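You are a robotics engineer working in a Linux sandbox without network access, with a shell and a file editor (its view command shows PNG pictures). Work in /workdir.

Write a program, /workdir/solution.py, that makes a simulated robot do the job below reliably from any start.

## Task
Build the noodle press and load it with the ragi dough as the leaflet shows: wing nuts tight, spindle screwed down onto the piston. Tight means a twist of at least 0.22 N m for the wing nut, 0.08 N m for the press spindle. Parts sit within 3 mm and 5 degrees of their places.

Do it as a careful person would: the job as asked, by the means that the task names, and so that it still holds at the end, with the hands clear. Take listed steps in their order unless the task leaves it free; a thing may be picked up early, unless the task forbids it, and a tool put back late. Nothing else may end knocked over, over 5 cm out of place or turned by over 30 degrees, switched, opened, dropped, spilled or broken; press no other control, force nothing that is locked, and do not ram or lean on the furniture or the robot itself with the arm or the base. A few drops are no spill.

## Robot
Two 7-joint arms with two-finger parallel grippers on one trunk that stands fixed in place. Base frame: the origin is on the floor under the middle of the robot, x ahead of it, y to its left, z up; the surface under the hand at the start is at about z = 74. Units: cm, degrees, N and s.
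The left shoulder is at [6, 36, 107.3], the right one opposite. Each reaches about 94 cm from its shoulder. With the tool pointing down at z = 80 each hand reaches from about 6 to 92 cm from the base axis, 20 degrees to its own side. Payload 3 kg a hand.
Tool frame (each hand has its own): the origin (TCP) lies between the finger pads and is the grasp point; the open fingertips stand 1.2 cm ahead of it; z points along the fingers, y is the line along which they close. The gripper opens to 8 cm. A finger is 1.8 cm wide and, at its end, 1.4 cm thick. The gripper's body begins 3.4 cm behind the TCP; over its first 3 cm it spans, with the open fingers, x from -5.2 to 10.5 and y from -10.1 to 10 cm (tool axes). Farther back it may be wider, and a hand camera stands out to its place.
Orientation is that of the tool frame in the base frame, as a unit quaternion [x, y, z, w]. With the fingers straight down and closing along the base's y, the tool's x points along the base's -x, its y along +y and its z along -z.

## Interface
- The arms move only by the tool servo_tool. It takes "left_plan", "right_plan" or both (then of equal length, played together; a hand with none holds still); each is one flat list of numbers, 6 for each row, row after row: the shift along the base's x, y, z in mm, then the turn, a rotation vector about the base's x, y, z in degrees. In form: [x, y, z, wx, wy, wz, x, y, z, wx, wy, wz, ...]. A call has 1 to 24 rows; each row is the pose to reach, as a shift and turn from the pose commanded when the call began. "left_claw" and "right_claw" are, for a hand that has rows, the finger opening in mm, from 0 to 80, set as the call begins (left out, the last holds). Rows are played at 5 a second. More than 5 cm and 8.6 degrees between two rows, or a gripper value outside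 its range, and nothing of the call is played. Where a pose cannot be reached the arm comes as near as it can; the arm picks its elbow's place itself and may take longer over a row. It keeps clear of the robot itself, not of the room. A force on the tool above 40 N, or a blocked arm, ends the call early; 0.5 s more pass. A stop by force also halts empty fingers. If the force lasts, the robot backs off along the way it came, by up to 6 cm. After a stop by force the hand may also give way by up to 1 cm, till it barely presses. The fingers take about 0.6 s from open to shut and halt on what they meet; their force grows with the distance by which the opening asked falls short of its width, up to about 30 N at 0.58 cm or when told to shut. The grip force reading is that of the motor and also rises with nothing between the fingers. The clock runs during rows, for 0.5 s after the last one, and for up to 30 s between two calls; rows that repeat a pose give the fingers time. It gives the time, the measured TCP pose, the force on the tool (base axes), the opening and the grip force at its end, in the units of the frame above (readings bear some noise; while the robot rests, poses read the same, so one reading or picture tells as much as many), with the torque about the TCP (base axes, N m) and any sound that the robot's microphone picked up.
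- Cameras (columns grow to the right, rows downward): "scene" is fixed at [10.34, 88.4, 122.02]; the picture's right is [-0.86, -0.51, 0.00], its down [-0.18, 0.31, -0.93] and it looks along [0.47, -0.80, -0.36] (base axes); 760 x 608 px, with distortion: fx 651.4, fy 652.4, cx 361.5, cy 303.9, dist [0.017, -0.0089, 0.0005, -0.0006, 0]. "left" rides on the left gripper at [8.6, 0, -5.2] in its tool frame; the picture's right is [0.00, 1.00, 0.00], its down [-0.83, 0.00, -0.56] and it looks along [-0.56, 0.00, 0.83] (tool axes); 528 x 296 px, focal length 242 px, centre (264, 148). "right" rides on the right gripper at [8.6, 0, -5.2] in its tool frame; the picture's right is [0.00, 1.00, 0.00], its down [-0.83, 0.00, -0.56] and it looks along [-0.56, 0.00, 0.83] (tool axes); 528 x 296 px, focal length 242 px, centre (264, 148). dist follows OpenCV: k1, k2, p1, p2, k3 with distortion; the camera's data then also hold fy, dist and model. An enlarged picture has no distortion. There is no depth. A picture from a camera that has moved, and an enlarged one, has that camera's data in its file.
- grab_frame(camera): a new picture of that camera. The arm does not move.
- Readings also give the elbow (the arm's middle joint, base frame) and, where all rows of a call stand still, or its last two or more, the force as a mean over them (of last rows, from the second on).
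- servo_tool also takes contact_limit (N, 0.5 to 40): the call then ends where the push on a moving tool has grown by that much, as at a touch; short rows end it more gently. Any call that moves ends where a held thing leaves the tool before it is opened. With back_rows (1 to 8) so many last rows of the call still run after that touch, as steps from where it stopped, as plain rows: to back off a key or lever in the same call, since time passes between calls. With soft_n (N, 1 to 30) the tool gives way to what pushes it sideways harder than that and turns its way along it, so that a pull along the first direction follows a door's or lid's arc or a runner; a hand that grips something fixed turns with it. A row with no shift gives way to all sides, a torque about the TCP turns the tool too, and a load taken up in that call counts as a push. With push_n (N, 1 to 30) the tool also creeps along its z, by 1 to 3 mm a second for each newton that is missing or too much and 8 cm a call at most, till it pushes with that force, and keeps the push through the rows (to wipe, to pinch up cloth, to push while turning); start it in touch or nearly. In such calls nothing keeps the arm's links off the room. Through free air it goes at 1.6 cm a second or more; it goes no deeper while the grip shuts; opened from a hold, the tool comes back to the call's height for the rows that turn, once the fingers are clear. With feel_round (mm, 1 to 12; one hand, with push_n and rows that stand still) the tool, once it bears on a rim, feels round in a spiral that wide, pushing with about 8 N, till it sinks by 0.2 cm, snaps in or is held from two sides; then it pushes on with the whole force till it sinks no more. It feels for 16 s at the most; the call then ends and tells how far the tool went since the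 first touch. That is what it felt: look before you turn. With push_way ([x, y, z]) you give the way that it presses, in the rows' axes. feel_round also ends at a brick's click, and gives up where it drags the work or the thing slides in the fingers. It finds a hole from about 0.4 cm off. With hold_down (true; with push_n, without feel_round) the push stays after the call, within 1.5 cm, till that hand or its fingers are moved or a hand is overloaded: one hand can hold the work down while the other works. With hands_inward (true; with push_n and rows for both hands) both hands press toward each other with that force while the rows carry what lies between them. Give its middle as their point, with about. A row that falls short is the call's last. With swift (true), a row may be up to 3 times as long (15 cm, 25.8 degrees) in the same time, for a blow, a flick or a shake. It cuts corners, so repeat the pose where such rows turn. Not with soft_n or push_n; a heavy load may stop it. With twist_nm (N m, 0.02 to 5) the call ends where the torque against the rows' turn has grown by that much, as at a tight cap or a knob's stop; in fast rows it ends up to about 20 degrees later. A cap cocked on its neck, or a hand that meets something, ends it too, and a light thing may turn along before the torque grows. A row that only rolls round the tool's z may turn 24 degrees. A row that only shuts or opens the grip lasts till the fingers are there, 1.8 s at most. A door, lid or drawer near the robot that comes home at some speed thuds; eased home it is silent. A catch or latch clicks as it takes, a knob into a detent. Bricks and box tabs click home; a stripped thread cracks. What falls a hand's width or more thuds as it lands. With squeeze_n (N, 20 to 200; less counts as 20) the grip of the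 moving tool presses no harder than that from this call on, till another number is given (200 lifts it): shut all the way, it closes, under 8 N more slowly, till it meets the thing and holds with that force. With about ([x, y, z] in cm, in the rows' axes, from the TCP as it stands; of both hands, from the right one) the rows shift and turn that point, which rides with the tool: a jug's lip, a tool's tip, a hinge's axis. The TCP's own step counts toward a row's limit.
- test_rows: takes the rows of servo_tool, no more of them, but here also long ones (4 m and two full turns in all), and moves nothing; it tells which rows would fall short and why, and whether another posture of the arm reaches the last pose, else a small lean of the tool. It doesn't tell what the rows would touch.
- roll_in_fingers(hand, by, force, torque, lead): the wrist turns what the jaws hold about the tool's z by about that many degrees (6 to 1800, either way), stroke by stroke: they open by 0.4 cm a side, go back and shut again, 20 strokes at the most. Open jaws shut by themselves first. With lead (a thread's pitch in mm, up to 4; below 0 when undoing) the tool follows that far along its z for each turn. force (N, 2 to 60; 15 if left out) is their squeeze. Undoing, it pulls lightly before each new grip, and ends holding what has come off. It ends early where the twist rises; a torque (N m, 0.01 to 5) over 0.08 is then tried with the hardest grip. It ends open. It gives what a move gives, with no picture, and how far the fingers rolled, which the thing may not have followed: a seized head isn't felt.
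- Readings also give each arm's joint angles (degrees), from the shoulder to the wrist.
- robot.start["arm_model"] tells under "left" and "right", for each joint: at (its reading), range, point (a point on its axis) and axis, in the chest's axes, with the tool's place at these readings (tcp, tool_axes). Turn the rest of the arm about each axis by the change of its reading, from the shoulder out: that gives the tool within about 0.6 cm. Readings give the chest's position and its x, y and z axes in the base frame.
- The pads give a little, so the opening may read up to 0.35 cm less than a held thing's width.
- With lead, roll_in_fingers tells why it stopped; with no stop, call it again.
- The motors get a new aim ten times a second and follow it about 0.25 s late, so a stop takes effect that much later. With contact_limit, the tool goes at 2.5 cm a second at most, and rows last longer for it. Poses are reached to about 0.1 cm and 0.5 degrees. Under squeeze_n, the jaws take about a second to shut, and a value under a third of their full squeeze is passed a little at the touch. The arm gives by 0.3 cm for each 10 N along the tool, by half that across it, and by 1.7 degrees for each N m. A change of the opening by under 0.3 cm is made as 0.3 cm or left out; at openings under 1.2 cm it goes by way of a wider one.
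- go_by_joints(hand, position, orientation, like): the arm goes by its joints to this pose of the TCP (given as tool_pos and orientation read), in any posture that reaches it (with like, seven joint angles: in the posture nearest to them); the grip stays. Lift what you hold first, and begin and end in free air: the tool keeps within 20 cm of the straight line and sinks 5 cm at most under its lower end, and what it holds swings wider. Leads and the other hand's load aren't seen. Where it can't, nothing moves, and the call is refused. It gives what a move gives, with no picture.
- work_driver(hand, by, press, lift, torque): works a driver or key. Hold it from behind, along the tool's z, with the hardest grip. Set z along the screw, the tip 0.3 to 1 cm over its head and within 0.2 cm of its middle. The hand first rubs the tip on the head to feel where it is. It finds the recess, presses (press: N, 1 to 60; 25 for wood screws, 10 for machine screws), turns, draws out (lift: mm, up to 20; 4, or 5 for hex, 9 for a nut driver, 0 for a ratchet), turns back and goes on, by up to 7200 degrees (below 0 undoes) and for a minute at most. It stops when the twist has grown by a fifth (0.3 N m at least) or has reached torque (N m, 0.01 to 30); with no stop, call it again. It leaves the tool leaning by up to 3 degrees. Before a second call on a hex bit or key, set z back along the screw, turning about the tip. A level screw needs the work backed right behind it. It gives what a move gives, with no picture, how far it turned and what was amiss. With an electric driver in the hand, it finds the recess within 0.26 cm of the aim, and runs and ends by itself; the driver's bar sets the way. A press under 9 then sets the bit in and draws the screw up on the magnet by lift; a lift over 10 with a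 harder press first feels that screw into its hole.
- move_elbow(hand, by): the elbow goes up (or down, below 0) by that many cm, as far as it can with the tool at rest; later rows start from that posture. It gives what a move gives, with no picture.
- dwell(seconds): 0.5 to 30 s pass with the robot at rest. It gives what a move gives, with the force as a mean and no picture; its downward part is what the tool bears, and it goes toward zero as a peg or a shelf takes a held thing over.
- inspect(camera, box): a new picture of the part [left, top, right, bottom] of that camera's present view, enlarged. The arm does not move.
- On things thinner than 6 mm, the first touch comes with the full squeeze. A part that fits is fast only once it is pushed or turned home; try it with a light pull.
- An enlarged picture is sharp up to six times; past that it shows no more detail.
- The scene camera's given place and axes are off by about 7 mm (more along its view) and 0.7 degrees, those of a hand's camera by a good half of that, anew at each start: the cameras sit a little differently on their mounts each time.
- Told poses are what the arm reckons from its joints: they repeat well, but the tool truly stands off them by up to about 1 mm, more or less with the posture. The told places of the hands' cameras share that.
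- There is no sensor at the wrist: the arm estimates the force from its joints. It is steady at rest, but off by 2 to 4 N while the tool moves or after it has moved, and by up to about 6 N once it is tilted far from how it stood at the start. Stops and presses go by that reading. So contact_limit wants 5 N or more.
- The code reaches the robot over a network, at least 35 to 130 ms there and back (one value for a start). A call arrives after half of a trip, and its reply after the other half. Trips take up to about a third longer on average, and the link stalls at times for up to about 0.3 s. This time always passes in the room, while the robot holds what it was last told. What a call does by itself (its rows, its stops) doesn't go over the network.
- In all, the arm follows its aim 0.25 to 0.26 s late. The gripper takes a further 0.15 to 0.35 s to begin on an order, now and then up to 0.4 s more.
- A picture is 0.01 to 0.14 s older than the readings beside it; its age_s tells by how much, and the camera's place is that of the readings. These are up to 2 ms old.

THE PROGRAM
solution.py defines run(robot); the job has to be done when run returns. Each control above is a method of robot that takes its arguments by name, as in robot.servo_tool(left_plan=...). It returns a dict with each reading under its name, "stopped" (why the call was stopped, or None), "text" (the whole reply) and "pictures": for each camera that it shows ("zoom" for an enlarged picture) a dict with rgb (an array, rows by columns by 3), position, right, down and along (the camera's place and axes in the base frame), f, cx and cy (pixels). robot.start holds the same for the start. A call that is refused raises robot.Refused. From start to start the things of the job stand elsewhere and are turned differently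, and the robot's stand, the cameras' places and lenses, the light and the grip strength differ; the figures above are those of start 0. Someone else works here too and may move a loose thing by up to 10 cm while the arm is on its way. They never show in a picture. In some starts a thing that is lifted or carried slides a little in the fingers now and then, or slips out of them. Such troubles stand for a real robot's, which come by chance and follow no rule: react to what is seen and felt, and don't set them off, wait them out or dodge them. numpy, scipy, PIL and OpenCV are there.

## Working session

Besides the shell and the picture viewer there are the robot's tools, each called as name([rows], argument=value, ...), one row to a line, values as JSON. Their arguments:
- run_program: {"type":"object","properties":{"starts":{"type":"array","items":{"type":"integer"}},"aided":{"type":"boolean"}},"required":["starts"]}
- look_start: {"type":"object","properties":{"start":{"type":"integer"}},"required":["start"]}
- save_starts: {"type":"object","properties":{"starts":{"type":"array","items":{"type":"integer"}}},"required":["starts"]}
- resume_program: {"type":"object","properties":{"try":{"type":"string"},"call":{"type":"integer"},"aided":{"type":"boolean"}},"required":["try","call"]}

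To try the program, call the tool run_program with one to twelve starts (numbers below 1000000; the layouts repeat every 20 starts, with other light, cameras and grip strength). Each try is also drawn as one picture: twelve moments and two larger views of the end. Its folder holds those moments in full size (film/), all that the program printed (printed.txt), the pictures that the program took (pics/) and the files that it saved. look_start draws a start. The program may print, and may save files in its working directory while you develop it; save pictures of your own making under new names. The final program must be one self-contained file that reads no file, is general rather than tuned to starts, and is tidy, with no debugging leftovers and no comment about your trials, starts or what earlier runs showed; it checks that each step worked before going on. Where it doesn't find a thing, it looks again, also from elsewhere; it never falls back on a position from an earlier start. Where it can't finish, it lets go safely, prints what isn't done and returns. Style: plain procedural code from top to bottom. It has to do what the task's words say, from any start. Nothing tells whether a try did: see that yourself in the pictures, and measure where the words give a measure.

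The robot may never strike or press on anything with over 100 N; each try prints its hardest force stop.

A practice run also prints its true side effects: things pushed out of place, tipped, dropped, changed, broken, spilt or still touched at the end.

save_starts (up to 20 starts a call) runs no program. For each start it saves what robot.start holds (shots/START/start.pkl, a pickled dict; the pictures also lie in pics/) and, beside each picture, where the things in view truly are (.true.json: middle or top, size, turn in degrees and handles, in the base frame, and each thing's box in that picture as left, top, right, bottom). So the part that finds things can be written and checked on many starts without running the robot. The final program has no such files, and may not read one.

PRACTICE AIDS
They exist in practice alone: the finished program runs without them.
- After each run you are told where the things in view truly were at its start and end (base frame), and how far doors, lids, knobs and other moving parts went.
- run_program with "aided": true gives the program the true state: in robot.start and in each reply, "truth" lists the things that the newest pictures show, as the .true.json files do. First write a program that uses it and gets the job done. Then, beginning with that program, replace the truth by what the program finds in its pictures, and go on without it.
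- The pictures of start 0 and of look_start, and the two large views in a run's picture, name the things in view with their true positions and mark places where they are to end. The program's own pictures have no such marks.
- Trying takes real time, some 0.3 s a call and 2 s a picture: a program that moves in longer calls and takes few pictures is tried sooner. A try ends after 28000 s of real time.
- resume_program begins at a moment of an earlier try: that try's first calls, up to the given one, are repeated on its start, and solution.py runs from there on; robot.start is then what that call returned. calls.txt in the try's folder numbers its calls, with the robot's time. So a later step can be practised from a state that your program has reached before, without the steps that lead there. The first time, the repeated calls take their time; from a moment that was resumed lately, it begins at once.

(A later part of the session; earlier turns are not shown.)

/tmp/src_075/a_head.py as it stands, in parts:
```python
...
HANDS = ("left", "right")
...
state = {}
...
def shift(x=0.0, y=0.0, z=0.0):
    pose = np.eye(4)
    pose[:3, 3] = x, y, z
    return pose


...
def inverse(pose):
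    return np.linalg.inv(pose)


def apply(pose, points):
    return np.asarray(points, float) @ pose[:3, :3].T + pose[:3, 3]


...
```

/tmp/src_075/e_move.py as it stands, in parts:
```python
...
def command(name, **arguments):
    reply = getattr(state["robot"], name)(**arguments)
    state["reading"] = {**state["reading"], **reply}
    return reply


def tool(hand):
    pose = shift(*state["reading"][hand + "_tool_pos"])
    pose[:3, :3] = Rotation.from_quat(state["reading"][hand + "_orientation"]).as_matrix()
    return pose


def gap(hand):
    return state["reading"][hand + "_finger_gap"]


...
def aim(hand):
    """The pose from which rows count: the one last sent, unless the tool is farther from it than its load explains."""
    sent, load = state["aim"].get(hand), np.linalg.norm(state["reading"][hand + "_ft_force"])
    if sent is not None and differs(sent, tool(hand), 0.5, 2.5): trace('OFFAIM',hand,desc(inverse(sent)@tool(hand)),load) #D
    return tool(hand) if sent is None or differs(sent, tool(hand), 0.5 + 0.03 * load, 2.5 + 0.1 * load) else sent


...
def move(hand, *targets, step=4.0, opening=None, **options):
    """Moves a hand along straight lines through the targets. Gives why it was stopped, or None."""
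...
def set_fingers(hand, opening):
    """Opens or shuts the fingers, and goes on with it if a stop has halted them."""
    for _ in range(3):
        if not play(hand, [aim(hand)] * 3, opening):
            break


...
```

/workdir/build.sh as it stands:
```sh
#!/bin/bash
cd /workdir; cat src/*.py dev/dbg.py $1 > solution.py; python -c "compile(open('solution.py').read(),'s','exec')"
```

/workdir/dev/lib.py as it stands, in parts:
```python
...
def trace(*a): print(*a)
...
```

run_program(starts=[180,181,182,183,184,185,186,187,188,189,190,191])

```text
start 180: the program ran to its end; ended at 1639 s after 1050 calls; force stops 0; side effects: none; picture: runs/075_start180/film.png
truly, at the start (base frame, cm): press base middle [61.5, 4.6, 82.0], turned -84.0 degrees; steel noodle dish middle [54.7, 21.5, 75.2], turned -91.0 degrees; barrel cradle middle [71.0, 23.2, 75.8], turned -90.0 degrees; head plate middle [83.1, 43.0, 75.0], turned -24.0 degrees; press barrel middle [46.3, -35.6, 77.0], turned 74.0 degrees; noodle die middle [57.8, -36.4, 74.6], turned 49.0 degrees; ragi dough middle [50.9, -19.5, 75.9], turned -99.0 degrees; brass piston middle [60.9, -17.4, 75.6], turned -152.0 degrees; black press leg middle [77.7, -21.4, 76.7], turned 113.0 degrees; steel press sleeve middle [75.3, 12.4, 77.1], turned 64.0 degrees; black press leg middle [42.7, -24.5, 76.7], turned 101.0 degrees; steel press sleeve middle [47.0, -2.2, 77.1], turned 84.0 degrees; black press leg middle [78.0, -39.8, 76.7], turned 31.0 degrees; steel press sleeve middle [61.2, -25.5, 77.1], turned 66.0 degrees; wing nut middle [76.9, -28.2, 74.9], turned 93.0 degrees; wing nut middle [47.0, 3.8, 74.9], turned -50.0 degrees
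truly, at the end (base frame, cm): press base middle [61.5, 4.6, 82.0], turned -84.0 degrees; steel noodle dish middle [61.5, 4.7, 77.0], turned -142.0 degrees; barrel cradle middle [60.8, 3.0, 81.7], turned 156.0 degrees; head plate middle [63.3, 4.8, 89.3], turned -84.0 degrees; press barrel middle [61.5, 4.6, 83.9], turned 136.0 degrees; brass piston middle [61.5, 4.6, 86.1], turned -159.0 degrees; black press leg middle [58.7, -1.6, 78.5], turned 143.0 degrees; steel press sleeve middle [57.6, 10.1, 85.2], turned 47.0 degrees; black press leg middle [57.6, 10.1, 78.5], turned 137.0 degrees; steel press sleeve middle [58.7, -1.6, 85.2], turned 77.0 degrees; black press leg middle [68.3, 5.3, 78.5], turned 69.0 degrees; steel press sleeve middle [68.3, 5.3, 85.2], turned 92.0 degrees; wing nut middle [68.3, 5.3, 90.2], turned -32.0 degrees; wing nut middle [58.7, -1.6, 90.1], turned 52.0 degrees; wing nut middle [57.6, 10.1, 90.2], turned -27.0 degrees; press spindle middle [61.6, 4.6, 92.1], turned 45.0 degrees
The press is built and loaded.

start 181: the program ran to its end; ended at 1702 s after 1146 calls; force stops 0; side effects: none; picture: runs/075_start181/film.png
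truly, at the start (base frame, cm): press base middle [58.3, 9.5, 82.0], turned -90.0 degrees; steel noodle dish middle [39.7, 9.7, 75.2], turned 136.0 degrees; barrel cradle middle [68.1, 28.3, 75.8], turned -99.0 degrees; head plate middle [79.6, 46.1, 75.0], turned 2.0 degrees; press barrel middle [67.4, -18.2, 77.0], turned -121.0 degrees; noodle die middle [56.3, -32.2, 74.6], turned -39.0 degrees; ragi dough middle [43.3, -10.4, 75.9], turned -70.0 degrees; brass piston middle [42.2, -24.3, 75.6], turned -169.0 degrees; black press leg middle [37.1, -0.3, 76.7], turned 18.0 degrees; steel press sleeve middle [74.8, -11.3, 77.1], turned -157.0 degrees; black press leg middle [63.9, -25.6, 76.7], turned -169.0 degrees; steel press sleeve middle [58.5, -13.3, 77.1], turned -2.0 degrees; black press leg middle [67.9, -10.3, 76.7], turned 82.0 degrees; steel press sleeve middle [70.2, 8.4, 77.1], turned 103.0 degrees; wing nut middle [47.2, 25.8, 74.9], turned -103.0 degrees; wing nut middle [75.6, -20.2, 74.9], turned -21.0 degrees
truly, at the end (base frame, cm): press base middle [58.3, 9.6, 82.0], turned -91.0 degrees; steel noodle dish middle [58.3, 9.6, 77.0], turned 167.0 degrees; barrel cradle middle [60.0, 9.6, 81.7], turned -91.0 degrees; head plate middle [57.4, 11.1, 89.3], turned 30.0 degrees; press barrel middle [58.2, 9.6, 83.9], turned -75.0 degrees; brass piston middle [58.3, 9.7, 86.1], turned -142.0 degrees; black press leg middle [54.8, 3.7, 78.5], turned 43.0 degrees; steel press sleeve middle [55.0, 15.5, 85.2], turned -133.0 degrees; black press leg middle [65.1, 9.5, 78.5], turned -151.0 degrees; steel press sleeve middle [65.1, 9.5, 85.2], turned 22.0 degrees; black press leg middle [55.0, 15.4, 78.5], turned 88.0 degrees; steel press sleeve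 middle [54.8, 3.7, 85.2], turned 109.0 degrees; wing nut middle [54.8, 3.7, 90.1], turned 153.0 degrees; wing nut middle [65.1, 9.5, 90.1], turned 161.0 degrees; wing nut middle [55.0, 15.5, 90.1], turned -10.0 degrees; press spindle middle [58.3, 9.6, 92.1], turned 48.0 degrees
The press is built and loaded.

start 182: the program ran to its end; ended at 1811 s after 1274 calls; force stops 0; side effects: none; picture: runs/075_start182/film.png
truly, at the start (base frame, cm): press base middle [52.3, 19.9, 82.0], turned -90.0 degrees; steel noodle dish middle [32.3, 31.4, 75.2], turned 77.0 degrees; barrel cradle middle [56.8, 39.6, 75.8], turned -76.0 degrees; head plate middle [61.9, 59.7, 75.0], turned -46.0 degrees; press barrel middle [72.2, -12.4, 77.0], turned 3.0 degrees; noodle die middle [55.3, 2.3, 74.6], turned 144.0 degrees; ragi dough middle [31.4, 7.3, 75.9], turned -82.0 degrees; brass piston middle [44.5, 1.1, 75.6], turned -48.0 degrees; black press leg middle [56.5, -13.3, 76.7], turned -85.0 degrees; steel press sleeve middle [32.2, 22.1, 77.1], turned -171.0 degrees; black press leg middle [58.5, -4.1, 76.7], turned -168.0 degrees; steel press sleeve middle [37.1, -10.8, 77.1], turned -25.0 degrees; black press leg middle [49.8, -16.3, 76.7], turned -94.0 degrees; steel press sleeve middle [40.3, -6.3, 77.1], turned 86.0 degrees; wing nut middle [44.4, 33.7, 74.9], turned 49.0 degrees; wing nut middle [42.1, -15.9, 74.9], turned 41.0 degrees
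truly, at the end (base frame, cm): press base middle [52.3, 20.0, 82.0], turned -90.0 degrees; steel noodle dish middle [52.4, 20.0, 77.0], turned -41.0 degrees; barrel cradle middle [54.0, 20.0, 81.7], turned -90.0 degrees; head plate middle [54.0, 20.0, 89.3], turned -90.0 degrees; press barrel middle [52.4, 20.1, 83.9], turned 32.0 degrees; brass piston middle [52.4, 20.2, 86.1], turned 0.0 degrees; black press leg middle [48.9, 25.8, 78.5], turned -50.0 degrees; steel press sleeve middle [48.9, 14.0, 85.2], turned -174.0 degrees; black press leg middle [48.9, 14.1, 78.5], turned -168.0 degrees; steel press sleeve middle [59.1, 19.9, 85.2], turned 46.0 degrees; black press leg middle [59.1, 19.9, 78.5], turned -61.0 degrees; steel press sleeve middle [49.0, 25.8, 85.2], turned 126.0 degrees; wing nut middle [48.9, 14.1, 90.1], turned -16.0 degrees; wing nut middle [59.1, 19.9, 90.2], turned 177.0 degrees; wing nut middle [49.0, 25.9, 90.2], turned -173.0 degrees; press spindle middle [52.3, 20.0, 92.1], turned 54.0 degrees
The press is built and loaded.

start 183: the program ran to its end; ended at 1509 s after 1052 calls; force stops 0; side effects: none; picture: runs/075_start183/film.png
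truly, at the start (base frame, cm): press base middle [46.2, 8.8, 82.0], turned -89.0 degrees; steel noodle dish middle [39.6, 24.8, 75.2], turned 8.0 degrees; barrel cradle middle [56.0, 31.5, 75.8], turned -80.0 degrees; head plate middle [68.0, 50.1, 75.0], turned 26.0 degrees; press barrel middle [34.8, -20.7, 77.0], turned -18.0 degrees; noodle die middle [43.3, -8.6, 74.6], turned -71.0 degrees; ragi dough middle [33.5, -10.0, 75.9], turned -90.0 degrees; brass piston middle [68.0, -25.6, 75.6], turned -158.0 degrees; black press leg middle [61.3, -6.8, 76.7], turned -98.0 degrees; steel press sleeve middle [27.3, 1.5, 77.1], turned -88.0 degrees; black press leg middle [68.0, -12.7, 76.7], turned 173.0 degrees; steel press sleeve middle [42.3, -27.8, 77.1], turned 29.0 degrees; black press leg middle [31.6, 1.9, 76.7], turned -22.0 degrees; steel press sleeve middle [55.6, -7.6, 77.1], turned -71.0 degrees; wing nut middle [63.8, 4.0, 74.9], turned -67.0 degrees; wing nut middle [33.4, -2.6, 74.9], turned -10.0 degrees
truly, at the end (base frame, cm): press base middle [46.2, 8.8, 82.0], turned -89.0 degrees; steel noodle dish middle [46.2, 8.7, 77.0], turned 38.0 degrees; barrel cradle middle [47.9, 8.8, 81.7], turned -89.0 degrees; head plate middle [45.3, 10.3, 89.3], turned 30.0 degrees; press barrel middle [46.2, 8.8, 83.9], turned 11.0 degrees; brass piston middle [46.1, 8.7, 86.1], turned -126.0 degrees; black press leg middle [42.7, 14.6, 78.5], turned -83.0 degrees; steel press sleeve middle [42.9, 2.9, 85.2], turned -80.0 degrees; black press leg middle [53.0, 8.9, 78.5], turned -169.0 degrees; steel press sleeve middle [53.0, 8.9, 85.2], turned 63.0 degrees; black press leg middle [42.8, 2.9, 78.5], turned -7.0 degrees; steel press sleeve middle [42.8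, 14.6, 85.2], turned -61.0 degrees; wing nut middle [42.7, 14.6, 90.1], turned 162.0 degrees; wing nut middle [42.9, 2.9, 90.1], turned -33.0 degrees; wing nut middle [53.0, 8.9, 90.1], turned -40.0 degrees; press spindle middle [46.2, 8.8, 92.1], turned 40.0 degrees
The press is built and loaded.

start 184: the program ran to its end; ended at 2717 s after 1792 calls; force stops 0; side effects: none; picture: runs/075_start184/film.png
truly, at the start (base frame, cm): press base middle [48.0, 25.0, 82.0], turned -90.0 degrees; steel noodle dish middle [31.1, 40.6, 75.2], turned 25.0 degrees; barrel cradle middle [54.7, 43.6, 75.8], turned -84.0 degrees; head plate middle [58.4, 61.8, 75.0], turned -173.0 degrees; press barrel middle [58.3, -0.7, 77.0], turned -36.0 degrees; noodle die middle [29.7, -4.9, 74.6], turned -76.0 degrees; ragi dough middle [31.7, 6.5, 75.9], turned -91.0 degrees; brass piston middle [32.2, 24.2, 75.6], turned 50.0 degrees; black press leg middle [51.3, -17.0, 76.7], turned -45.0 degrees; steel press sleeve middle [48.3, 3.3, 77.1], turned -16.0 degrees; black press leg middle [43.2, -2.1, 76.7], turned 57.0 degrees; steel press sleeve middle [40.5, 8.4, 77.1], turned -57.0 degrees; black press leg middle [55.9, -12.5, 76.7], turned -178.0 degrees; steel press sleeve middle [37.3, -16.4, 77.1], turned 48.0 degrees; wing nut middle [52.1, 10.9, 74.9], turned -21.0 degrees; wing nut middle [49.1, -4.7, 74.9], turned -67.0 degrees
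truly, at the end (base frame, cm): press base middle [48.0, 25.2, 82.0], turned -89.0 degrees; steel noodle dish middle [48.1, 25.1, 77.0], turned -6.0 degrees; barrel cradle middle [47.1, 26.7, 81.7], turned 31.0 degrees; head plate middle [47.2, 23.7, 89.3], turned 151.0 degrees; press barrel middle [48.0, 25.3, 83.9], turned 3.0 degrees; brass piston middle [48.0, 25.4, 86.1], turned 66.0 degrees; black press leg middle [54.8, 25.2, 78.5], turned -51.0 degrees; steel press sleeve middle [44.7, 19.2, 85.2], turned -14.0 degrees; black press leg middle [44.7, 19.2, 78.5], turned 78.0 degrees; steel press sleeve middle [44.5, 31.1, 85.2], turned -17.0 degrees; black press leg middle [44.6, 31.1, 78.5], turned -133.0 degrees; steel press sleeve middle [54.8, 25.3, 85.2], turned 94.0 degrees; wing nut middle [44.5, 31.0, 90.2], turned -171.0 degrees; wing nut middle [54.8, 25.3, 90.2], turned -179.0 degrees; wing nut middle [36.9, 50.9, 74.9], turned -69.0 degrees; press spindle middle [41.4, 53.3, 79.0], turned -79.0 degrees
Not done: wing nut, spindle

start 185: the program ran to its end; ended at 1761 s after 1174 calls; force stops 0; side effects: none; picture: runs/075_start185/film.png
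truly, at the start (base frame, cm): press base middle [47.2, 9.7, 82.0], turned -91.0 degrees; steel noodle dish middle [30.8, 12.7, 75.2], turned -167.0 degrees; barrel cradle middle [52.6, 30.1, 75.8], turned -79.0 degrees; head plate middle [57.3, 52.4, 75.0], turned 55.0 degrees; press barrel middle [53.6, -28.5, 77.0], turned 9.0 degrees; noodle die middle [32.3, -0.3, 74.6], turned -22.0 degrees; ragi dough middle [38.6, -15.2, 75.9], turned -63.0 degrees; brass piston middle [44.0, -27.9, 75.6], turned 72.0 degrees; black press leg middle [57.1, -17.2, 76.7], turned 172.0 degrees; steel press sleeve middle [61.0, 10.0, 77.1], turned 44.0 degrees; black press leg middle [64.6, -24.9, 76.7], turned 165.0 degrees; steel press sleeve middle [60.5, -3.9, 77.1], turned 126.0 degrees; black press leg middle [58.1, -12.2, 76.7], turned -70.0 degrees; steel press sleeve middle [53.8, -4.9, 77.1], turned 145.0 degrees; wing nut middle [30.1, -27.6, 74.9], turned 66.0 degrees; wing nut middle [60.9, 15.6, 74.9], turned -113.0 degrees
truly, at the end (base frame, cm): press base middle [47.2, 9.7, 82.0], turned -91.0 degrees; steel noodle dish middle [47.3, 9.8, 77.0], turned -141.0 degrees; barrel cradle middle [49.0, 9.7, 81.7], turned -91.0 degrees; head plate middle [46.4, 11.2, 89.3], turned 28.0 degrees; press barrel middle [47.2, 9.6, 83.9], turned 53.0 degrees; brass piston middle [47.3, 9.6, 86.1], turned 100.0 degrees; black press leg middle [44.0, 15.7, 78.5], turned -161.0 degrees; steel press sleeve middle [43.7, 3.9, 85.2], turned 44.0 degrees; black press leg middle [54.0, 9.5, 78.5], turned -164.0 degrees; steel press sleeve middle [54.0, 9.5, 85.2], turned 143.0 degrees; black press leg middle [43.7, 3.9, 78.5], turned -62.0 degrees; steel press sleeve middle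 [44.0, 15.7, 85.2], turned 160.0 degrees; wing nut middle [54.0, 9.5, 90.2], turned -15.0 degrees; wing nut middle [43.7, 3.9, 90.1], turned -32.0 degrees; wing nut middle [44.0, 15.7, 90.1], turned 166.0 degrees; press spindle middle [47.2, 9.7, 92.1], turned 42.0 degrees
The press is built and loaded.

start 186: the program ran to its end; ended at 1559 s after 1080 calls; force stops 0; side effects: none; picture: runs/075_start186/film.png
truly, at the start (base frame, cm): press base middle [46.5, 19.6, 82.0], turned -90.0 degrees; steel noodle dish middle [35.2, 35.7, 75.2], turned -86.0 degrees; barrel cradle middle [52.3, 43.6, 75.8], turned -82.0 degrees; head plate middle [49.9, 64.7, 75.0], turned 69.0 degrees; press barrel middle [46.3, 1.1, 77.0], turned 98.0 degrees; noodle die middle [57.8, -2.9, 74.6], turned -134.0 degrees; ragi dough middle [32.5, 3.0, 75.9], turned -96.0 degrees; brass piston middle [73.7, -1.4, 75.6], turned 6.0 degrees; black press leg middle [47.5, -8.4, 76.7], turned 54.0 degrees; steel press sleeve middle [51.6, 32.9, 77.1], turned 8.0 degrees; black press leg middle [64.2, 9.2, 76.7], turned 175.0 degrees; steel press sleeve middle [30.9, -14.9, 77.1], turned 100.0 degrees; black press leg middle [29.4, -7.8, 76.7], turned -158.0 degrees; steel press sleeve middle [63.5, 4.3, 77.1], turned -37.0 degrees; wing nut middle [50.9, -21.8, 74.9], turned 174.0 degrees; wing nut middle [39.9, -9.3, 74.9], turned -133.0 degrees
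truly, at the end (base frame, cm): press base middle [46.5, 19.6, 82.0], turned -90.0 degrees; steel noodle dish middle [46.4, 19.6, 77.0], turned -134.0 degrees; barrel cradle middle [48.2, 19.7, 81.7], turned -90.0 degrees; head plate middle [45.7, 21.1, 89.3], turned 29.0 degrees; press barrel middle [46.6, 19.6, 83.9], turned 115.0 degrees; brass piston middle [46.5, 19.7, 86.1], turned -26.0 degrees; black press leg middle [43.1, 25.5, 78.5], turned 87.0 degrees; steel press sleeve middle [43.2, 13.8, 85.2], turned 65.0 degrees; black press leg middle [43.1, 13.8, 78.5], turned 97.0 degrees; steel press sleeve middle [53.4, 19.6, 85.2], turned 151.0 degrees; black press leg middle [53.4, 19.7, 78.5], turned -113.0 degrees; steel press sleeve middle [43.1, 25.6, 85.2], turned -17.0 degrees; wing nut middle [53.3, 19.6, 90.2], turned -6.0 degrees; wing nut middle [43.2, 25.5, 90.2], turned -172.0 degrees; wing nut middle [43.1, 13.8, 90.2], turned -17.0 degrees; press spindle middle [46.6, 19.6, 92.1], turned 52.0 degrees
The press is built and loaded.

start 187: the program ran to its end; ended at 1613 s after 1104 calls; force stops 0; side effects: none; picture: runs/075_start187/film.png
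truly, at the start (base frame, cm): press base middle [65.6, 15.7, 82.0], turned -91.0 degrees; steel noodle dish middle [47.3, 29.6, 75.2], turned 160.0 degrees; barrel cradle middle [72.5, 33.6, 75.8], turned -89.0 degrees; head plate middle [80.0, 53.3, 75.0], turned -100.0 degrees; press barrel middle [72.1, -12.6, 77.0], turned -139.0 degrees; noodle die middle [52.1, -22.8, 74.6], turned 100.0 degrees; ragi dough middle [49.8, -2.7, 75.9], turned -77.0 degrees; brass piston middle [69.8, -0.5, 75.6], turned -20.0 degrees; black press leg middle [43.2, 6.9, 76.7], turned -44.0 degrees; steel press sleeve middle [79.3, 13.8, 77.1], turned 37.0 degrees; black press leg middle [61.8, -24.6, 76.7], turned -165.0 degrees; steel press sleeve middle [78.9, -21.9, 77.1], turned -62.0 degrees; black press leg middle [61.6, -3.4, 76.7], turned 56.0 degrees; steel press sleeve middle [79.7, 3.2, 77.1], turned -42.0 degrees; wing nut middle [51.7, 18.8, 74.9], turned 47.0 degrees; wing nut middle [58.8, -10.2, 74.9], turned 175.0 degrees
truly, at the end (base frame, cm): press base middle [65.6, 15.7, 82.0], turned -91.0 degrees; steel noodle dish middle [65.6, 15.8, 77.0], turned 141.0 degrees; barrel cradle middle [67.3, 15.6, 81.7], turned -92.0 degrees; head plate middle [67.3, 15.7, 89.3], turned -91.0 degrees; press barrel middle [65.6, 15.6, 83.9], turned -81.0 degrees; brass piston middle [65.6, 15.7, 86.1], turned -16.0 degrees; black press leg middle [72.4, 15.6, 78.5], turned -15.0 degrees; steel press sleeve middle [72.3, 15.5, 85.2], turned -6.0 degrees; black press leg middle [62.0, 9.9, 78.5], turned -131.0 degrees; steel press sleeve middle [62.4, 21.7, 85.2], turned -19.0 degrees; black press leg middle [62.3, 21.7, 78.5], turned 80.0 degrees; steel press sleeve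 middle [62.0, 10.0, 85.2], turned -19.0 degrees; wing nut middle [62.0, 9.9, 90.1], turned 165.0 degrees; wing nut middle [72.4, 15.6, 90.1], turned 171.0 degrees; wing nut middle [62.3, 21.7, 90.2], turned 2.0 degrees; press spindle middle [65.6, 15.7, 92.1], turned -124.0 degrees
The press is built and loaded.

start 188: the program ran to its end; ended at 1851 s after 1222 calls; force stops 0; side effects: press dough broken; picture: runs/075_start188/film.png
truly, at the start (base frame, cm): press base middle [67.3, 14.2, 82.0], turned 179.0 degrees; steel noodle dish middle [47.9, 31.2, 75.2], turned 93.0 degrees; barrel cradle middle [69.0, 38.0, 75.8], turned -78.0 degrees; head plate middle [55.0, 61.5, 75.0], turned 12.0 degrees; press barrel middle [80.2, -24.1, 77.0], turned 164.0 degrees; noodle die middle [74.4, -6.0, 74.6], turned -141.0 degrees; ragi dough middle [48.5, -5.0, 75.9], turned -90.0 degrees; brass piston middle [43.8, 6.0, 75.6], turned -26.0 degrees; black press leg middle [50.8, -24.1, 76.7], turned -115.0 degrees; steel press sleeve middle [51.7, 15.3, 77.1], turned 112.0 degrees; black press leg middle [83.2, -11.1, 76.7], turned 99.0 degrees; steel press sleeve middle [64.7, -17.5, 77.1], turned 64.0 degrees; black press leg middle [49.0, -15.0, 76.7], turned -119.0 degrees; steel press sleeve middle [63.1, -3.0, 77.1], turned -50.0 degrees; wing nut middle [60.8, -11.1, 74.9], turned 17.0 degrees; wing nut middle [46.2, 13.7, 74.9], turned -60.0 degrees
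truly, at the end (base frame, cm): press base middle [67.3, 14.3, 82.0], turned 178.0 degrees; steel noodle dish middle [67.3, 14.3, 77.0], turned 62.0 degrees; barrel cradle middle [68.8, 15.1, 81.7], turned -62.0 degrees; head plate middle [68.7, 15.1, 89.3], turned -62.0 degrees; press barrel middle [67.3, 14.2, 83.9], turned -151.0 degrees; brass piston middle [67.4, 14.3, 86.1], turned -26.0 degrees; black press leg middle [73.3, 17.4, 78.5], turned -81.0 degrees; steel press sleeve middle [67.0, 7.5, 85.2], turned 126.0 degrees; black press leg middle [67.0, 7.5, 78.5], turned 112.0 degrees; steel press sleeve middle [61.5, 17.8, 85.2], turned 80.0 degrees; black press leg middle [61.6, 17.9, 78.5], turned -87.0 degrees; steel press sleeve middle [73.2, 17.5, 85.2], turned -17.0 degrees; wing nut middle [61.5, 17.9, 90.1], turned 177.0 degrees; wing nut middle [67.0, 7.5, 90.1], turned 165.0 degrees; wing nut middle [73.3, 17.5, 90.2], turned 4.0 degrees; press spindle middle [67.2, 14.3, 92.1], turned 55.0 degrees
The press is built and loaded.

start 189: the program ran to its end; ended at 3812 s after 2668 calls; force stops 0; side effects: press dough broken; picture: runs/075_start189/film.png
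truly, at the start (base frame, cm): press base middle [46.1, 7.4, 82.0], turned -100.0 degrees; steel noodle dish middle [32.5, 26.5, 75.2], turned 148.0 degrees; barrel cradle middle [52.2, 27.0, 75.8], turned -86.0 degrees; head plate middle [52.5, 56.3, 75.0], turned 72.0 degrees; press barrel middle [44.7, -8.8, 77.0], turned -169.0 degrees; noodle die middle [39.0, -23.9, 74.6], turned 137.0 degrees; ragi dough middle [33.4, -8.8, 75.9], turned -91.0 degrees; brass piston middle [31.2, -19.0, 75.6], turned 73.0 degrees; black press leg middle [56.3, -13.3, 76.7], turned -149.0 degrees; steel press sleeve middle [64.5, 20.2, 77.1], turned -117.0 degrees; black press leg middle [52.8, -31.1, 76.7], turned 127.0 degrees; steel press sleeve middle [48.7, -36.2, 77.1], turned -6.0 degrees; black press leg middle [63.9, -5.0, 76.7], turned -107.0 degrees; steel press sleeve middle [59.1, 5.0, 77.1], turned -21.0 degrees; wing nut middle [29.5, -30.1, 74.9], turned -91.0 degrees; wing nut middle [48.9, -21.9, 74.9], turned -72.0 degrees
truly, at the end (base frame, cm): press base middle [46.1, 7.4, 82.0], turned -100.0 degrees; steel noodle dish middle [46.1, 7.3, 77.0], turned 124.0 degrees; barrel cradle middle [47.8, 7.1, 81.7], turned -100.0 degrees; head plate middle [52.5, 56.3, 75.0], turned 72.0 degrees; press barrel middle [46.1, 7.3, 83.9], turned -166.0 degrees; noodle die middle [46.1, 7.3, 81.8], turned 172.0 degrees; ragi dough middle [54.8, -10.6, 75.5], turned -128.0 degrees; brass piston middle [31.2, -19.0, 75.6], turned 73.0 degrees; black press leg middle [43.8, 13.8, 78.5], turned -129.0 degrees; steel press sleeve middle [64.5, 20.2, 77.1], turned -117.0 degrees; black press leg middle [52.8, 6.1, 78.5], turned 153.0 degrees; steel press sleeve middle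 [48.7, -36.2, 77.1], turned -6.0 degrees; black press leg middle [41.7, 2.2, 78.5], turned -89.0 degrees; steel press sleeve middle [59.1, 5.0, 77.1], turned -21.0 degrees; wing nut middle [48.9, -21.9, 74.9], turned -72.0 degrees; wing nut middle [63.6, 12.9, 74.9], turned -82.0 degrees
Not done: dough, piston, sleeve, sleeve, sleeve, head plate, wing nut, wing nut, wing nut, spindle

start 190: the program ran to its end; ended at 1518 s after 1025 calls; force stops 0; side effects: none; picture: runs/075_start190/film.png
truly, at the start (base frame, cm): press base middle [61.1, 4.9, 82.0], turned -90.0 degrees; steel noodle dish middle [42.3, 16.1, 75.2], turned 77.0 degrees; barrel cradle middle [65.2, 24.0, 75.8], turned -98.0 degrees; head plate middle [65.6, 43.1, 75.0], turned -21.0 degrees; press barrel middle [64.7, -21.0, 77.0], turned 64.0 degrees; noodle die middle [47.4, -5.0, 74.6], turned 99.0 degrees; ragi dough middle [44.0, -20.4, 75.9], turned -93.0 degrees; brass piston middle [53.2, -16.7, 75.6], turned -126.0 degrees; black press leg middle [70.1, -12.7, 76.7], turned 179.0 degrees; steel press sleeve middle [73.4, 6.5, 77.1], turned 31.0 degrees; black press leg middle [55.7, -10.6, 76.7], turned 175.0 degrees; steel press sleeve middle [64.4, -13.9, 77.1], turned 137.0 degrees; black press leg middle [45.7, 2.2, 76.7], turned -86.0 degrees; steel press sleeve middle [51.8, -28.4, 77.1], turned 138.0 degrees; wing nut middle [78.9, -26.8, 74.9], turned -58.0 degrees; wing nut middle [58.1, -33.8, 74.9], turned 60.0 degrees
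truly, at the end (base frame, cm): press base middle [61.1, 4.9, 82.0], turned -90.0 degrees; steel noodle dish middle [61.1, 4.8, 77.0], turned 105.0 degrees; barrel cradle middle [62.8, 5.0, 81.7], turned -90.0 degrees; head plate middle [62.7, 4.8, 89.3], turned -90.0 degrees; press barrel middle [61.2, 5.0, 83.9], turned 79.0 degrees; brass piston middle [61.2, 5.1, 86.1], turned -112.0 degrees; black press leg middle [57.6, 10.7, 78.5], turned -153.0 degrees; steel press sleeve middle [57.7, -1.0, 85.2], turned 26.0 degrees; black press leg middle [57.7, -1.0, 78.5], turned -177.0 degrees; steel press sleeve middle [57.7, 10.7, 85.2], turned 154.0 degrees; black press leg middle [67.8, 4.9, 78.5], turned -82.0 degrees; steel press sleeve middle [67.8, 4.9, 85.2], turned 159.0 degrees; wing nut middle [57.7, 10.8, 90.2], turned -30.0 degrees; wing nut middle [67.9, 4.9, 90.2], turned 170.0 degrees; wing nut middle [57.7, -1.0, 90.1], turned 138.0 degrees; press spindle middle [61.0, 4.8, 92.1], turned 45.0 degrees
The press is built and loaded.

start 191: the program ran to its end; ended at 3941 s after 2709 calls; force stops 0; side effects: press spindle on the floor; picture: runs/075_start191/film.png
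truly, at the start (base frame, cm): press base middle [63.0, 25.0, 82.0], turned -90.0 degrees; steel noodle dish middle [44.9, 20.7, 75.2], turned 39.0 degrees; barrel cradle middle [72.2, 43.9, 75.8], turned -99.0 degrees; head plate middle [74.3, 61.3, 75.0], turned 4.0 degrees; press barrel middle [62.9, -18.5, 77.0], turned -113.0 degrees; noodle die middle [60.0, -6.4, 74.6], turned 125.0 degrees; ragi dough middle [49.1, 4.4, 75.9], turned -96.0 degrees; brass piston middle [52.1, -4.8, 75.6], turned -78.0 degrees; black press leg middle [76.2, 21.2, 76.7], turned 104.0 degrees; steel press sleeve middle [47.2, -11.3, 77.1], turned -72.0 degrees; black press leg middle [64.8, 11.6, 76.7], turned -20.0 degrees; steel press sleeve middle [84.0, 1.1, 77.1], turned 145.0 degrees; black press leg middle [77.9, 14.8, 76.7], turned -84.0 degrees; steel press sleeve middle [73.5, -4.9, 77.1], turned -53.0 degrees; wing nut middle [81.3, 26.7, 74.9], turned -137.0 degrees; wing nut middle [70.2, 6.3, 74.9], turned -129.0 degrees
truly, at the end (base frame, cm): press base middle [62.9, 25.0, 82.0], turned -91.0 degrees; steel noodle dish middle [63.0, 25.0, 77.0], turned -17.0 degrees; barrel cradle middle [64.6, 25.0, 81.7], turned -91.0 degrees; head plate middle [62.1, 26.5, 89.3], turned 30.0 degrees; press barrel middle [62.9, 25.0, 83.9], turned -55.0 degrees; brass piston middle [62.8, 25.0, 86.1], turned -19.0 degrees; black press leg middle [59.4, 19.2, 78.5], turned 86.0 degrees; steel press sleeve middle [69.7, 25.0, 85.2], turned -45.0 degrees; black press leg middle [69.7, 24.9, 78.5], turned -13.0 degrees; steel press sleeve middle [59.6, 31.0, 85.2], turned 159.0 degrees; black press leg middle [59.6, 30.9, 78.5], turned -60.0 degrees; steel press sleeve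 middle [59.5, 19.2, 85.2], turned -41.0 degrees; wing nut middle [59.4, 19.2, 90.1], turned 177.0 degrees; wing nut middle [69.7, 24.9, 90.2], turned -176.0 degrees; wing nut middle [59.6, 31.0, 90.1], turned -175.0 degrees; press spindle middle [-13.4, 171.2, 0.9], turned -144.0 degrees
Not done: spindle
```

```bash
cd /workdir; for s in 180 181 182 183 184 185 186 187 190 191; do awk '/===== 7 dough/{f=1} /===== 8/{f=0} f&&/squeeze/{printf "%s %s | ", $4, $9" "$10" "$11}' runs/075_start$s/trace.txt; echo " <- $s"; done; for s in 188; do awk '/===== 7 dough/{f=1} /===== 8/{f=0} f' runs/075_start$s/trace.txt | grep -v "   left\|   >" | cut -c1-170; done
```

```text
3.83 0.0, 0.3, 0.3] | 3.75 0.3, 0.7, 0.7] | 3.33 3.1, 2.5, 3.2] |  <- 180
3.85 0.0, 0.0, 0.1] | 3.77 1.1, 0.2, 1.0] | 3.51 0.9, 1.7, 1.9] |  <- 181
3.76 1.1, 0.1, 0.2] | 3.53 1.3, 1.5, 1.5] |  <- 182
3.81 0.0, 0.5, 0.7] | 3.47 1.8, 1.6, 2.0] |  <- 183
3.85 0.1, 0.0, 0.1] | 3.77 0.2, 0.7, 0.7] | 3.41 1.8, 2.3, 1.4] |  <- 184
3.85 0.2, 0.1, 0.1] | 3.78 0.6, 0.1, 0.7] | 3.38 2.6, 2.7, 2.4] |  <- 185
3.8 0.7, 0.1, 0.3] | 3.5 0.4, 0.4, 0.4] | 3.7 0.0, 0.1, 0.0] | 3.7 0.0, 0.0, 0.0] | 3.62 0.7, 0.5, 0.0] | 3.23 2.5, 2.6, 2.4] |  <- 186
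3.84 0.3, 0.3, 0.2] | 3.5 1.7, 1.6, 2.1] |  <- 187
3.84 0.0, 0.2, 0.2] | 3.72 0.9, 1.3, 0.5] | 3.44 1.9, 2.2, 1.6] |  <- 190
3.82 0.4, 0.0, 0.2] | 3.74 0.8, 0.8, 1.1] | 3.42 2.6, 1.8, 2.5] |  <- 191
[360 539] ===== 7 dough
[367 548] sight dough   0.21  -0.04   0.09 rv [ -0.06   0.05 -10.49] 1.00
[369 550] sight dough  -0.03   0.04   0.09 rv [-0.03  0.05  3.79] 0.96
[379 563] squeeze 3.8 [0.1, 0.2, 0.3, 0.4, 0.0, 0.4, 0.2]
[388 574] squeeze 3.58 [0.9, 1.2, 1.4, 1.0, 0.7, 0.9, 1.1]
[389 576] STOP stopped in row 3 (left hand): the held thing left the tool; the commanded pose is now the measured o
[397 585] squeeze 3.31 [1.1, 9.1, 1.4, 0.3, 1.0, 1.2, 1.0]
[397 585] gripped p [48.48 -5.03 77.11] rv [ -0.12   0.   -47.8 ] F [-1.5, -2.5, 1.2] Tz -0.07 gap 3.31 1.0
[398 585] held dough   0.02  -0.04   0.15 rv [ 0.14 -5.02  0.04] 0.83 gap 3.31 
[400 586] held dough   0.00  -0.03  -0.04 rv [ 0.02 -0.    0.01] 0.87 gap 3.31 
[400 586] way 6 6 6 6 7 12 14 21 21 21 21 21 21
[403 592] held dough  -0.00  -0.01   0.01 rv [-0.01 -0.    0.01] 0.87 gap 3.31 
[405 592] press  -0.02  -0.00  -0.01 rv [-0.    0.01  0.16] 0.85
[406 593] err [-0.02  0.04  0.42] [-0.09 -0.22  0.03]
[408 597] down 0.04 p [67.24 14.31 88.28] rv [  0.69   4.72 -16.1 ] F [-0.2, -0.9, 1.2] Tz -0.17 gap 3.31 1.3
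[409 597] centre dough part [0. 0. 0.] barrel [0.04 0.08 0.07] 0.89 offset [0.04 0.02]
[419 608] seated dough  -0.22   0.31  -0.01 rv [-0.13  0.06  0.23] 0.70
[419 608] dough colour 0.67 0.52 n 112
[419 608] saved s07 at call 419
```

```bash
cd /workdir && awk '/===== 7 dough/{f=1} /===== 8/{f=0} f' runs/075_start189/trace.txt | grep -v "   left\|   >\| way \| spot " | cut -c1-150 | head -70
```

```text
[324 466] ===== 7 dough
[331 473] sight dough  -0.07   0.06   0.10 rv [-0.01 -0.03  1.37] 0.97
[333 476] sight dough  -0.05  -0.04   0.04 rv [-0.02 -0.03  4.46] 0.97
[343 488] squeeze 3.86 [0.0, 0.1, 0.1, 0.0, 0.1, 0.1, 0.0]
[352 499] squeeze 3.75 [2.0, 0.0, 1.2, 1.0, 1.0, 1.1, 1.0]
[353 500] STOP stopped in row 3 (right hand): the held thing left the tool; the commanded pose is now the measured 
[361 509] squeeze 3.42 [0.7, 0.8, 0.8, 0.4, 0.7, 0.5, 0.8]
[370 519] squeeze 3.72 [0.0, 0.0, 0.0, 0.0, 0.0, 0.1, 0.1]
[379 529] squeeze 3.64 [0.0, 0.0, 0.1, 0.0, 0.0, 0.0, 0.0]
[388 539] squeeze 3.64 [0.1, 0.2, 0.0, 0.0, 0.1, 0.0, 0.1]
[397 549] squeeze 3.56 [0.7, 0.3, 1.0, 0.7, 0.8, 0.7, 0.2]
[398 550] STOP stopped in row 3 (right hand): the held thing left the tool; the commanded pose is now the measured 
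[406 559] squeeze 3.3 [1.0, 0.5, 0.6, 0.6, 0.4, 0.8, 0.3]
[415 569] squeeze 3.5 [0.0, 0.1, 0.1, 0.1, 0.0, 0.0, 0.1]
[424 580] squeeze 3.5 [0.1, 0.0, 0.1, 0.0, 0.2, 0.1, 0.0]
[424 580] gripped p [33.34 -8.68 77.18] rv [-0.24  0.12 47.9 ] F [0.2, -0.1, -0.1] Tz 0.06 gap 3.5 0.0
[425 580] held dough  -0.00  -0.00   0.18 rv [  0.14 -11.08  -0.02] 0.93 gap 3.5 
[427 581] held dough   0.01  -0.01   0.15 rv [0.02 0.02 0.  ] 0.29 gap 3.5 
[449 614] LOOKED dough True near [33.54 -8.58 74.37] est [33.57 -8.77 75.93] 0 []
[458 629] sight dough   0.12   0.16  -0.12 rv [-0.   -0.01 -2.35] 0.57
[476 656] LOOKED dough True near [33.57 -8.77 74.38] est [33.51 -8.71 75.86] 15 []
[476 656] relay dough left cost -0.55 lean 0 tool 15>0 width 3.8 [33.35 -8.45 76.96] [ 55.5 -11.5  76.7]
[481 678] sight dough  -0.12   0.09   0.11 rv [-0.47  0.8  -3.38] 0.86
[483 680] sight dough   0.01   0.07   0.05 rv [ 0.33 -0.52  2.24] 0.70
[493 692] squeeze 3.81 [0.0, 0.5, 0.5, 0.6, 0.4, 0.6, 0.4]
[494 694] STOP stopped in row 3 (left hand): the held thing left the tool; the commanded pose is now the measured o
[502 703] squeeze 3.5 [0.6, 0.4, 0.7, 0.6, 1.4, 1.4, 1.1]
[502 703] gripped p [33.27 -8.38 77.02] rv [ -7.45 -14.06 -58.51] F [2.2, 2.1, 0.2] Tz 0.1 gap 3.5 1.1
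[503 703] held dough  -0.01  -0.06   0.02 rv [ 0.07 -0.02 -0.  ] 0.53 gap 3.5 
[505 704] held dough  -0.00  -0.02  -0.04 rv [ 0.02 -0.02 -0.  ] 0.43 gap 3.5 
[521 724] LOOKED dough True near [33.39 -8.68 74.36] est [33.48 -8.75 75.78] 14 []
[521 724] relay dough left cost -0.48 lean 0 tool 14>0 width 3.8 [33.29 -8.55 76.89] [ 55.5 -11.5  76.7]
[526 747] sight dough   0.06  -0.14  -0.24 rv [-0.95  1.11 -5.99] 0.85
[528 750] sight dough   0.15  -0.07  -0.10 rv [-0.23  0.28 -1.44] 0.72
[538 762] squeeze 3.78 [0.0, 0.0, 0.1, 0.0, 0.1, 0.0, 0.0]
[547 773] squeeze 3.78 [0.0, 0.1, 0.1, 0.3, 0.0, 0.0, 0.0]
[556 782] squeeze 3.7 [0.1, 0.4, 0.3, 0.2, 0.1, 0.1, 0.3]
[565 793] squeeze 3.7 [0.4, 0.1, 0.0, 0.0, 0.5, 0.2, 0.2]
[574 804] squeeze 3.64 [0.3, 0.7, 0.5, 0.6, 0.8, 0.0, 0.7]
[575 805] STOP stopped in row 2 (left hand): the held thing left the tool; the commanded pose is now the measured o
[583 814] squeeze 3.36 [0.4, 0.5, 1.0, 0.4, 0.6, 0.5, 0.8]
[592 824] squeeze 3.58 [0.0, 0.1, 0.0, 0.0, 0.1, 0.0, 0.2]
[601 835] squeeze 3.5 [0.4, 0.3, 0.6, 0.8, 0.2, 0.8, 0.1]
[602 836] STOP stopped in row 3 (left hand): the held thing left the tool; the commanded pose is now the measured o
[610 844] squeeze 3.08 [1.7, 2.4, 2.9, 2.7, 2.2, 2.6, 2.5]
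[610 844] gripped p [33.33 -8.65 76.96] rv [ -6.01 -12.48 -43.93] F [-0.2, 0.2, 1.7] Tz 0.12 gap 3.08 2.5
[611 844] held dough  -0.01   0.06   0.05 rv [-0.1  -0.03  0.  ] 0.32 gap 3.08 
[711 998] LOOKED dough True near [33.56 -8.83 74.27] est [33.19 -8.68 76.11] 40 []
[711 998] relay dough left cost -0.60 lean 0 tool 0>40 width 3.8 [33.25 -8.39 76.76] [ 55.35 -11.62  76.23]
[718 1025] sight dough  -0.26  -0.26  -0.34 rv [-2.13  0.54  2.64] 0.50
[964 1387] LOOKED dough True near [32.99 -9.65 74.92] est [33.36 -8.59 75.73] 87 []
[964 1387] relay dough left cost 0.30 lean 10 tool 23>54 width 3.8 [32.69 -8.31 76.39] [ 55.11 -11.79  76.67]
[969 1410] sight dough   0.03   0.02  -0.37 rv [-6.9   2.61  0.33] 0.45
[1057 1534] LOOKED dough True near [34.78 -9.21 75.66] est [33.52 -8.63 76.12] 17 []
[1057 1534] relay dough left cost -0.60 lean 0 tool 17>0 width 3.8 [33.56 -8.29 77.21] [ 55.5 -11.5  76.7]
[1062 1554] sight dough  -0.05  -0.09  -0.26 rv [ -0.28   3.18 -10.1 ] 0.57
[1308 1916] LOOKED dough True near [33.47 -9.1  74.64] est [43.43  7.29 87.71] 37 []
[1308 1916] relay dough right cost 0.24 lean 0 tool 46>9 width 3.8 [42.67  7.47 88.55] [ 56.91 -10.05  76.69]
[1315 1950] elbow [136.3, 47.3, -79.8, 133.4, 3.1, 25.0, 77.3] [-5.89, -13.39, 127.6] [ 12.71 -24.39 137.12]
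[1317 1951] sight dough  -0.34   0.63   0.46 rv [-1.48  0.56 -2.08] 0.40
[1561 2302] LOOKED dough True near [44.34  7.06 86.48] est [33.28 -8.88 75.62] 0 []
[1570 2331] sight dough   0.71   0.69  -0.90 rv [-0.01 -0.   -2.46] 0.70
[1572 2334] sight dough   0.57   0.54  -0.40 rv [0.02 0.01 3.36] 0.95
[1582 2346] squeeze 3.81 [0.0, 0.0, 0.1, 0.1, 0.0, 0.0, 0.0]
[1591 2356] squeeze 3.81 [0.0, 0.0, 0.0, 0.0, 0.0, 0.0, 0.0]
[1600 2366] squeeze 3.7 [0.1, 0.1, 0.0, 0.0, 0.0, 0.1, 0.0]
[1609 2377] squeeze 3.7 [0.1, 0.1, 0.0, 0.1, 0.1, 0.0, 0.0]
[1618 2387] squeeze 3.61 [0.1, 0.1, 0.0, 0.1, 0.1, 0.2, 0.1]
[1627 2397] squeeze 3.61 [0.0, 0.1, 0.1, 0.1, 0.1, 0.1, 0.0]
[1636 2407] squeeze 3.5 [0.0, 0.1, 0.1, 0.1, 0.1, 0.1, 0.1]
```

```bash
cd /workdir && cat > dev/x34.py <<'EOF'
def run(robot):
    state.update(robot=robot, reading=robot.start, table=74.0, things=[], aim={}, beyond=[], working=None, held=None, mount={hand: np.eye(4) for hand in HANDS})
    hand=min(HANDS,key=lambda h: tool(h)[2,3])
    base=aim(hand)
    def where(tag,n=4):
        f=[command("dwell", seconds=0.5)[hand + "_finger_force"] for _ in range(n)]
        raw=command('inspect',camera=hand,box=[132,148,396,296])
        cv2.imwrite('p%04d.jpg'%state['calls'],raw['pictures']['zoom']['rgb'][:,:,::-1])
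        t=[t for t in raw.get('truth',[]) if t['name']=='ragi dough']
        trace(tag,gap(hand),'F %.2f'%np.mean(f),state['reading'][hand+'_ft_force'],'dz %.2f'%(tool(hand)[2,3]-aim(hand)[2,3]),(apply(inverse(tool(hand)),t[0]['centre']),t[0]['centre'],t[0]['tilt']) if t else None)
        return np.mean(f)
    for k,(opening,off) in enumerate(((3.6,0),(3.55,0),(3.55,0.12),(3.5,-0.12))):
        home=base@shift(y=off)
        move(hand,shift(z=2.5)@home); set_fingers(hand,opening); where('above %.2f %.2f'%(opening,off),1)
        for h in (1.6,1.4,1.2,1.0,0.6,0.0) if k==0 else (0.0,):
            s=move(hand,shift(z=h)@home,step=0.2,contact_limit=6); f=where('  at %.1f %s'%(h,s))
        if f>0.6:
            move(hand,shift(z=1.0)@home,step=1.5); where('  lifted')
            move(hand,shift(z=0.03)@home,step=0.3,contact_limit=6)
        set_fingers(hand,5.4); where('  put',1)
EOF
./build.sh dev/x34.py
```

```text
(no output)
```

resume_program(try="067_start166", call=317, aided=true)

```text
start 166: the program ran to its end; ended at 531 s after 89 calls; force stops 0; side effects: none; picture: runs/076_start166/film.png
truly, at the start (base frame, cm): press base middle [46.5, 19.6, 82.0], turned -90.0 degrees; steel noodle dish middle [35.2, 35.7, 75.2], turned -86.0 degrees; barrel cradle middle [52.3, 43.6, 75.8], turned -82.0 degrees; head plate middle [49.9, 64.7, 75.0], turned 69.0 degrees; press barrel middle [46.3, 1.1, 77.0], turned 98.0 degrees; noodle die middle [57.8, -2.9, 74.6], turned -134.0 degrees; ragi dough middle [32.5, 3.0, 75.9], turned -96.0 degrees; brass piston middle [73.7, -1.4, 75.6], turned 6.0 degrees; black press leg middle [47.5, -8.4, 76.7], turned 54.0 degrees; steel press sleeve middle [51.6, 32.9, 77.1], turned 8.0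 degrees; black press leg middle [64.2, 9.2, 76.7], turned 175.0 degrees; steel press sleeve middle [30.9, -14.9, 77.1], turned 100.0 degrees; black press leg middle [29.4, -7.8, 76.7], turned -158.0 degrees; steel press sleeve middle [63.5, 4.3, 77.1], turned -37.0 degrees; wing nut middle [50.9, -21.8, 74.9], turned 174.0 degrees; wing nut middle [39.9, -9.3, 74.9], turned -133.0 degrees
truly, at the end (base frame, cm): press base middle [46.5, 19.6, 82.0], turned -90.0 degrees; steel noodle dish middle [46.6, 19.6, 77.0], turned -133.0 degrees; barrel cradle middle [48.2, 19.6, 81.7], turned -90.0 degrees; head plate middle [49.9, 64.7, 75.0], turned 69.0 degrees; press barrel middle [46.5, 19.5, 83.9], turned 113.0 degrees; ragi dough middle [32.4, 3.0, 75.9], turned -95.0 degrees; brass piston middle [73.7, -1.4, 75.6], turned 6.0 degrees; black press leg middle [43.1, 25.5, 78.5], turned 86.0 degrees; steel press sleeve middle [51.6, 32.9, 77.1], turned 8.0 degrees; steel press sleeve middle [30.9, -14.9, 77.1], turned 100.0 degrees; black press leg middle [53.3, 19.6, 78.5], turned -105.0 degrees; steel press sleeve middle [63.5, 4.3, 77.1], turned -37.0 degrees; wing nut middle [50.9, -21.8, 74.9], turned 174.0 degrees; wing nut middle [39.9, -9.3, 74.9], turned -133.0 degrees; wing nut middle [32.5, 13.0, 74.9], turned 105.0 degrees; press spindle middle [32.7, 48.4, 79.0], turned -33.0 degrees
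```

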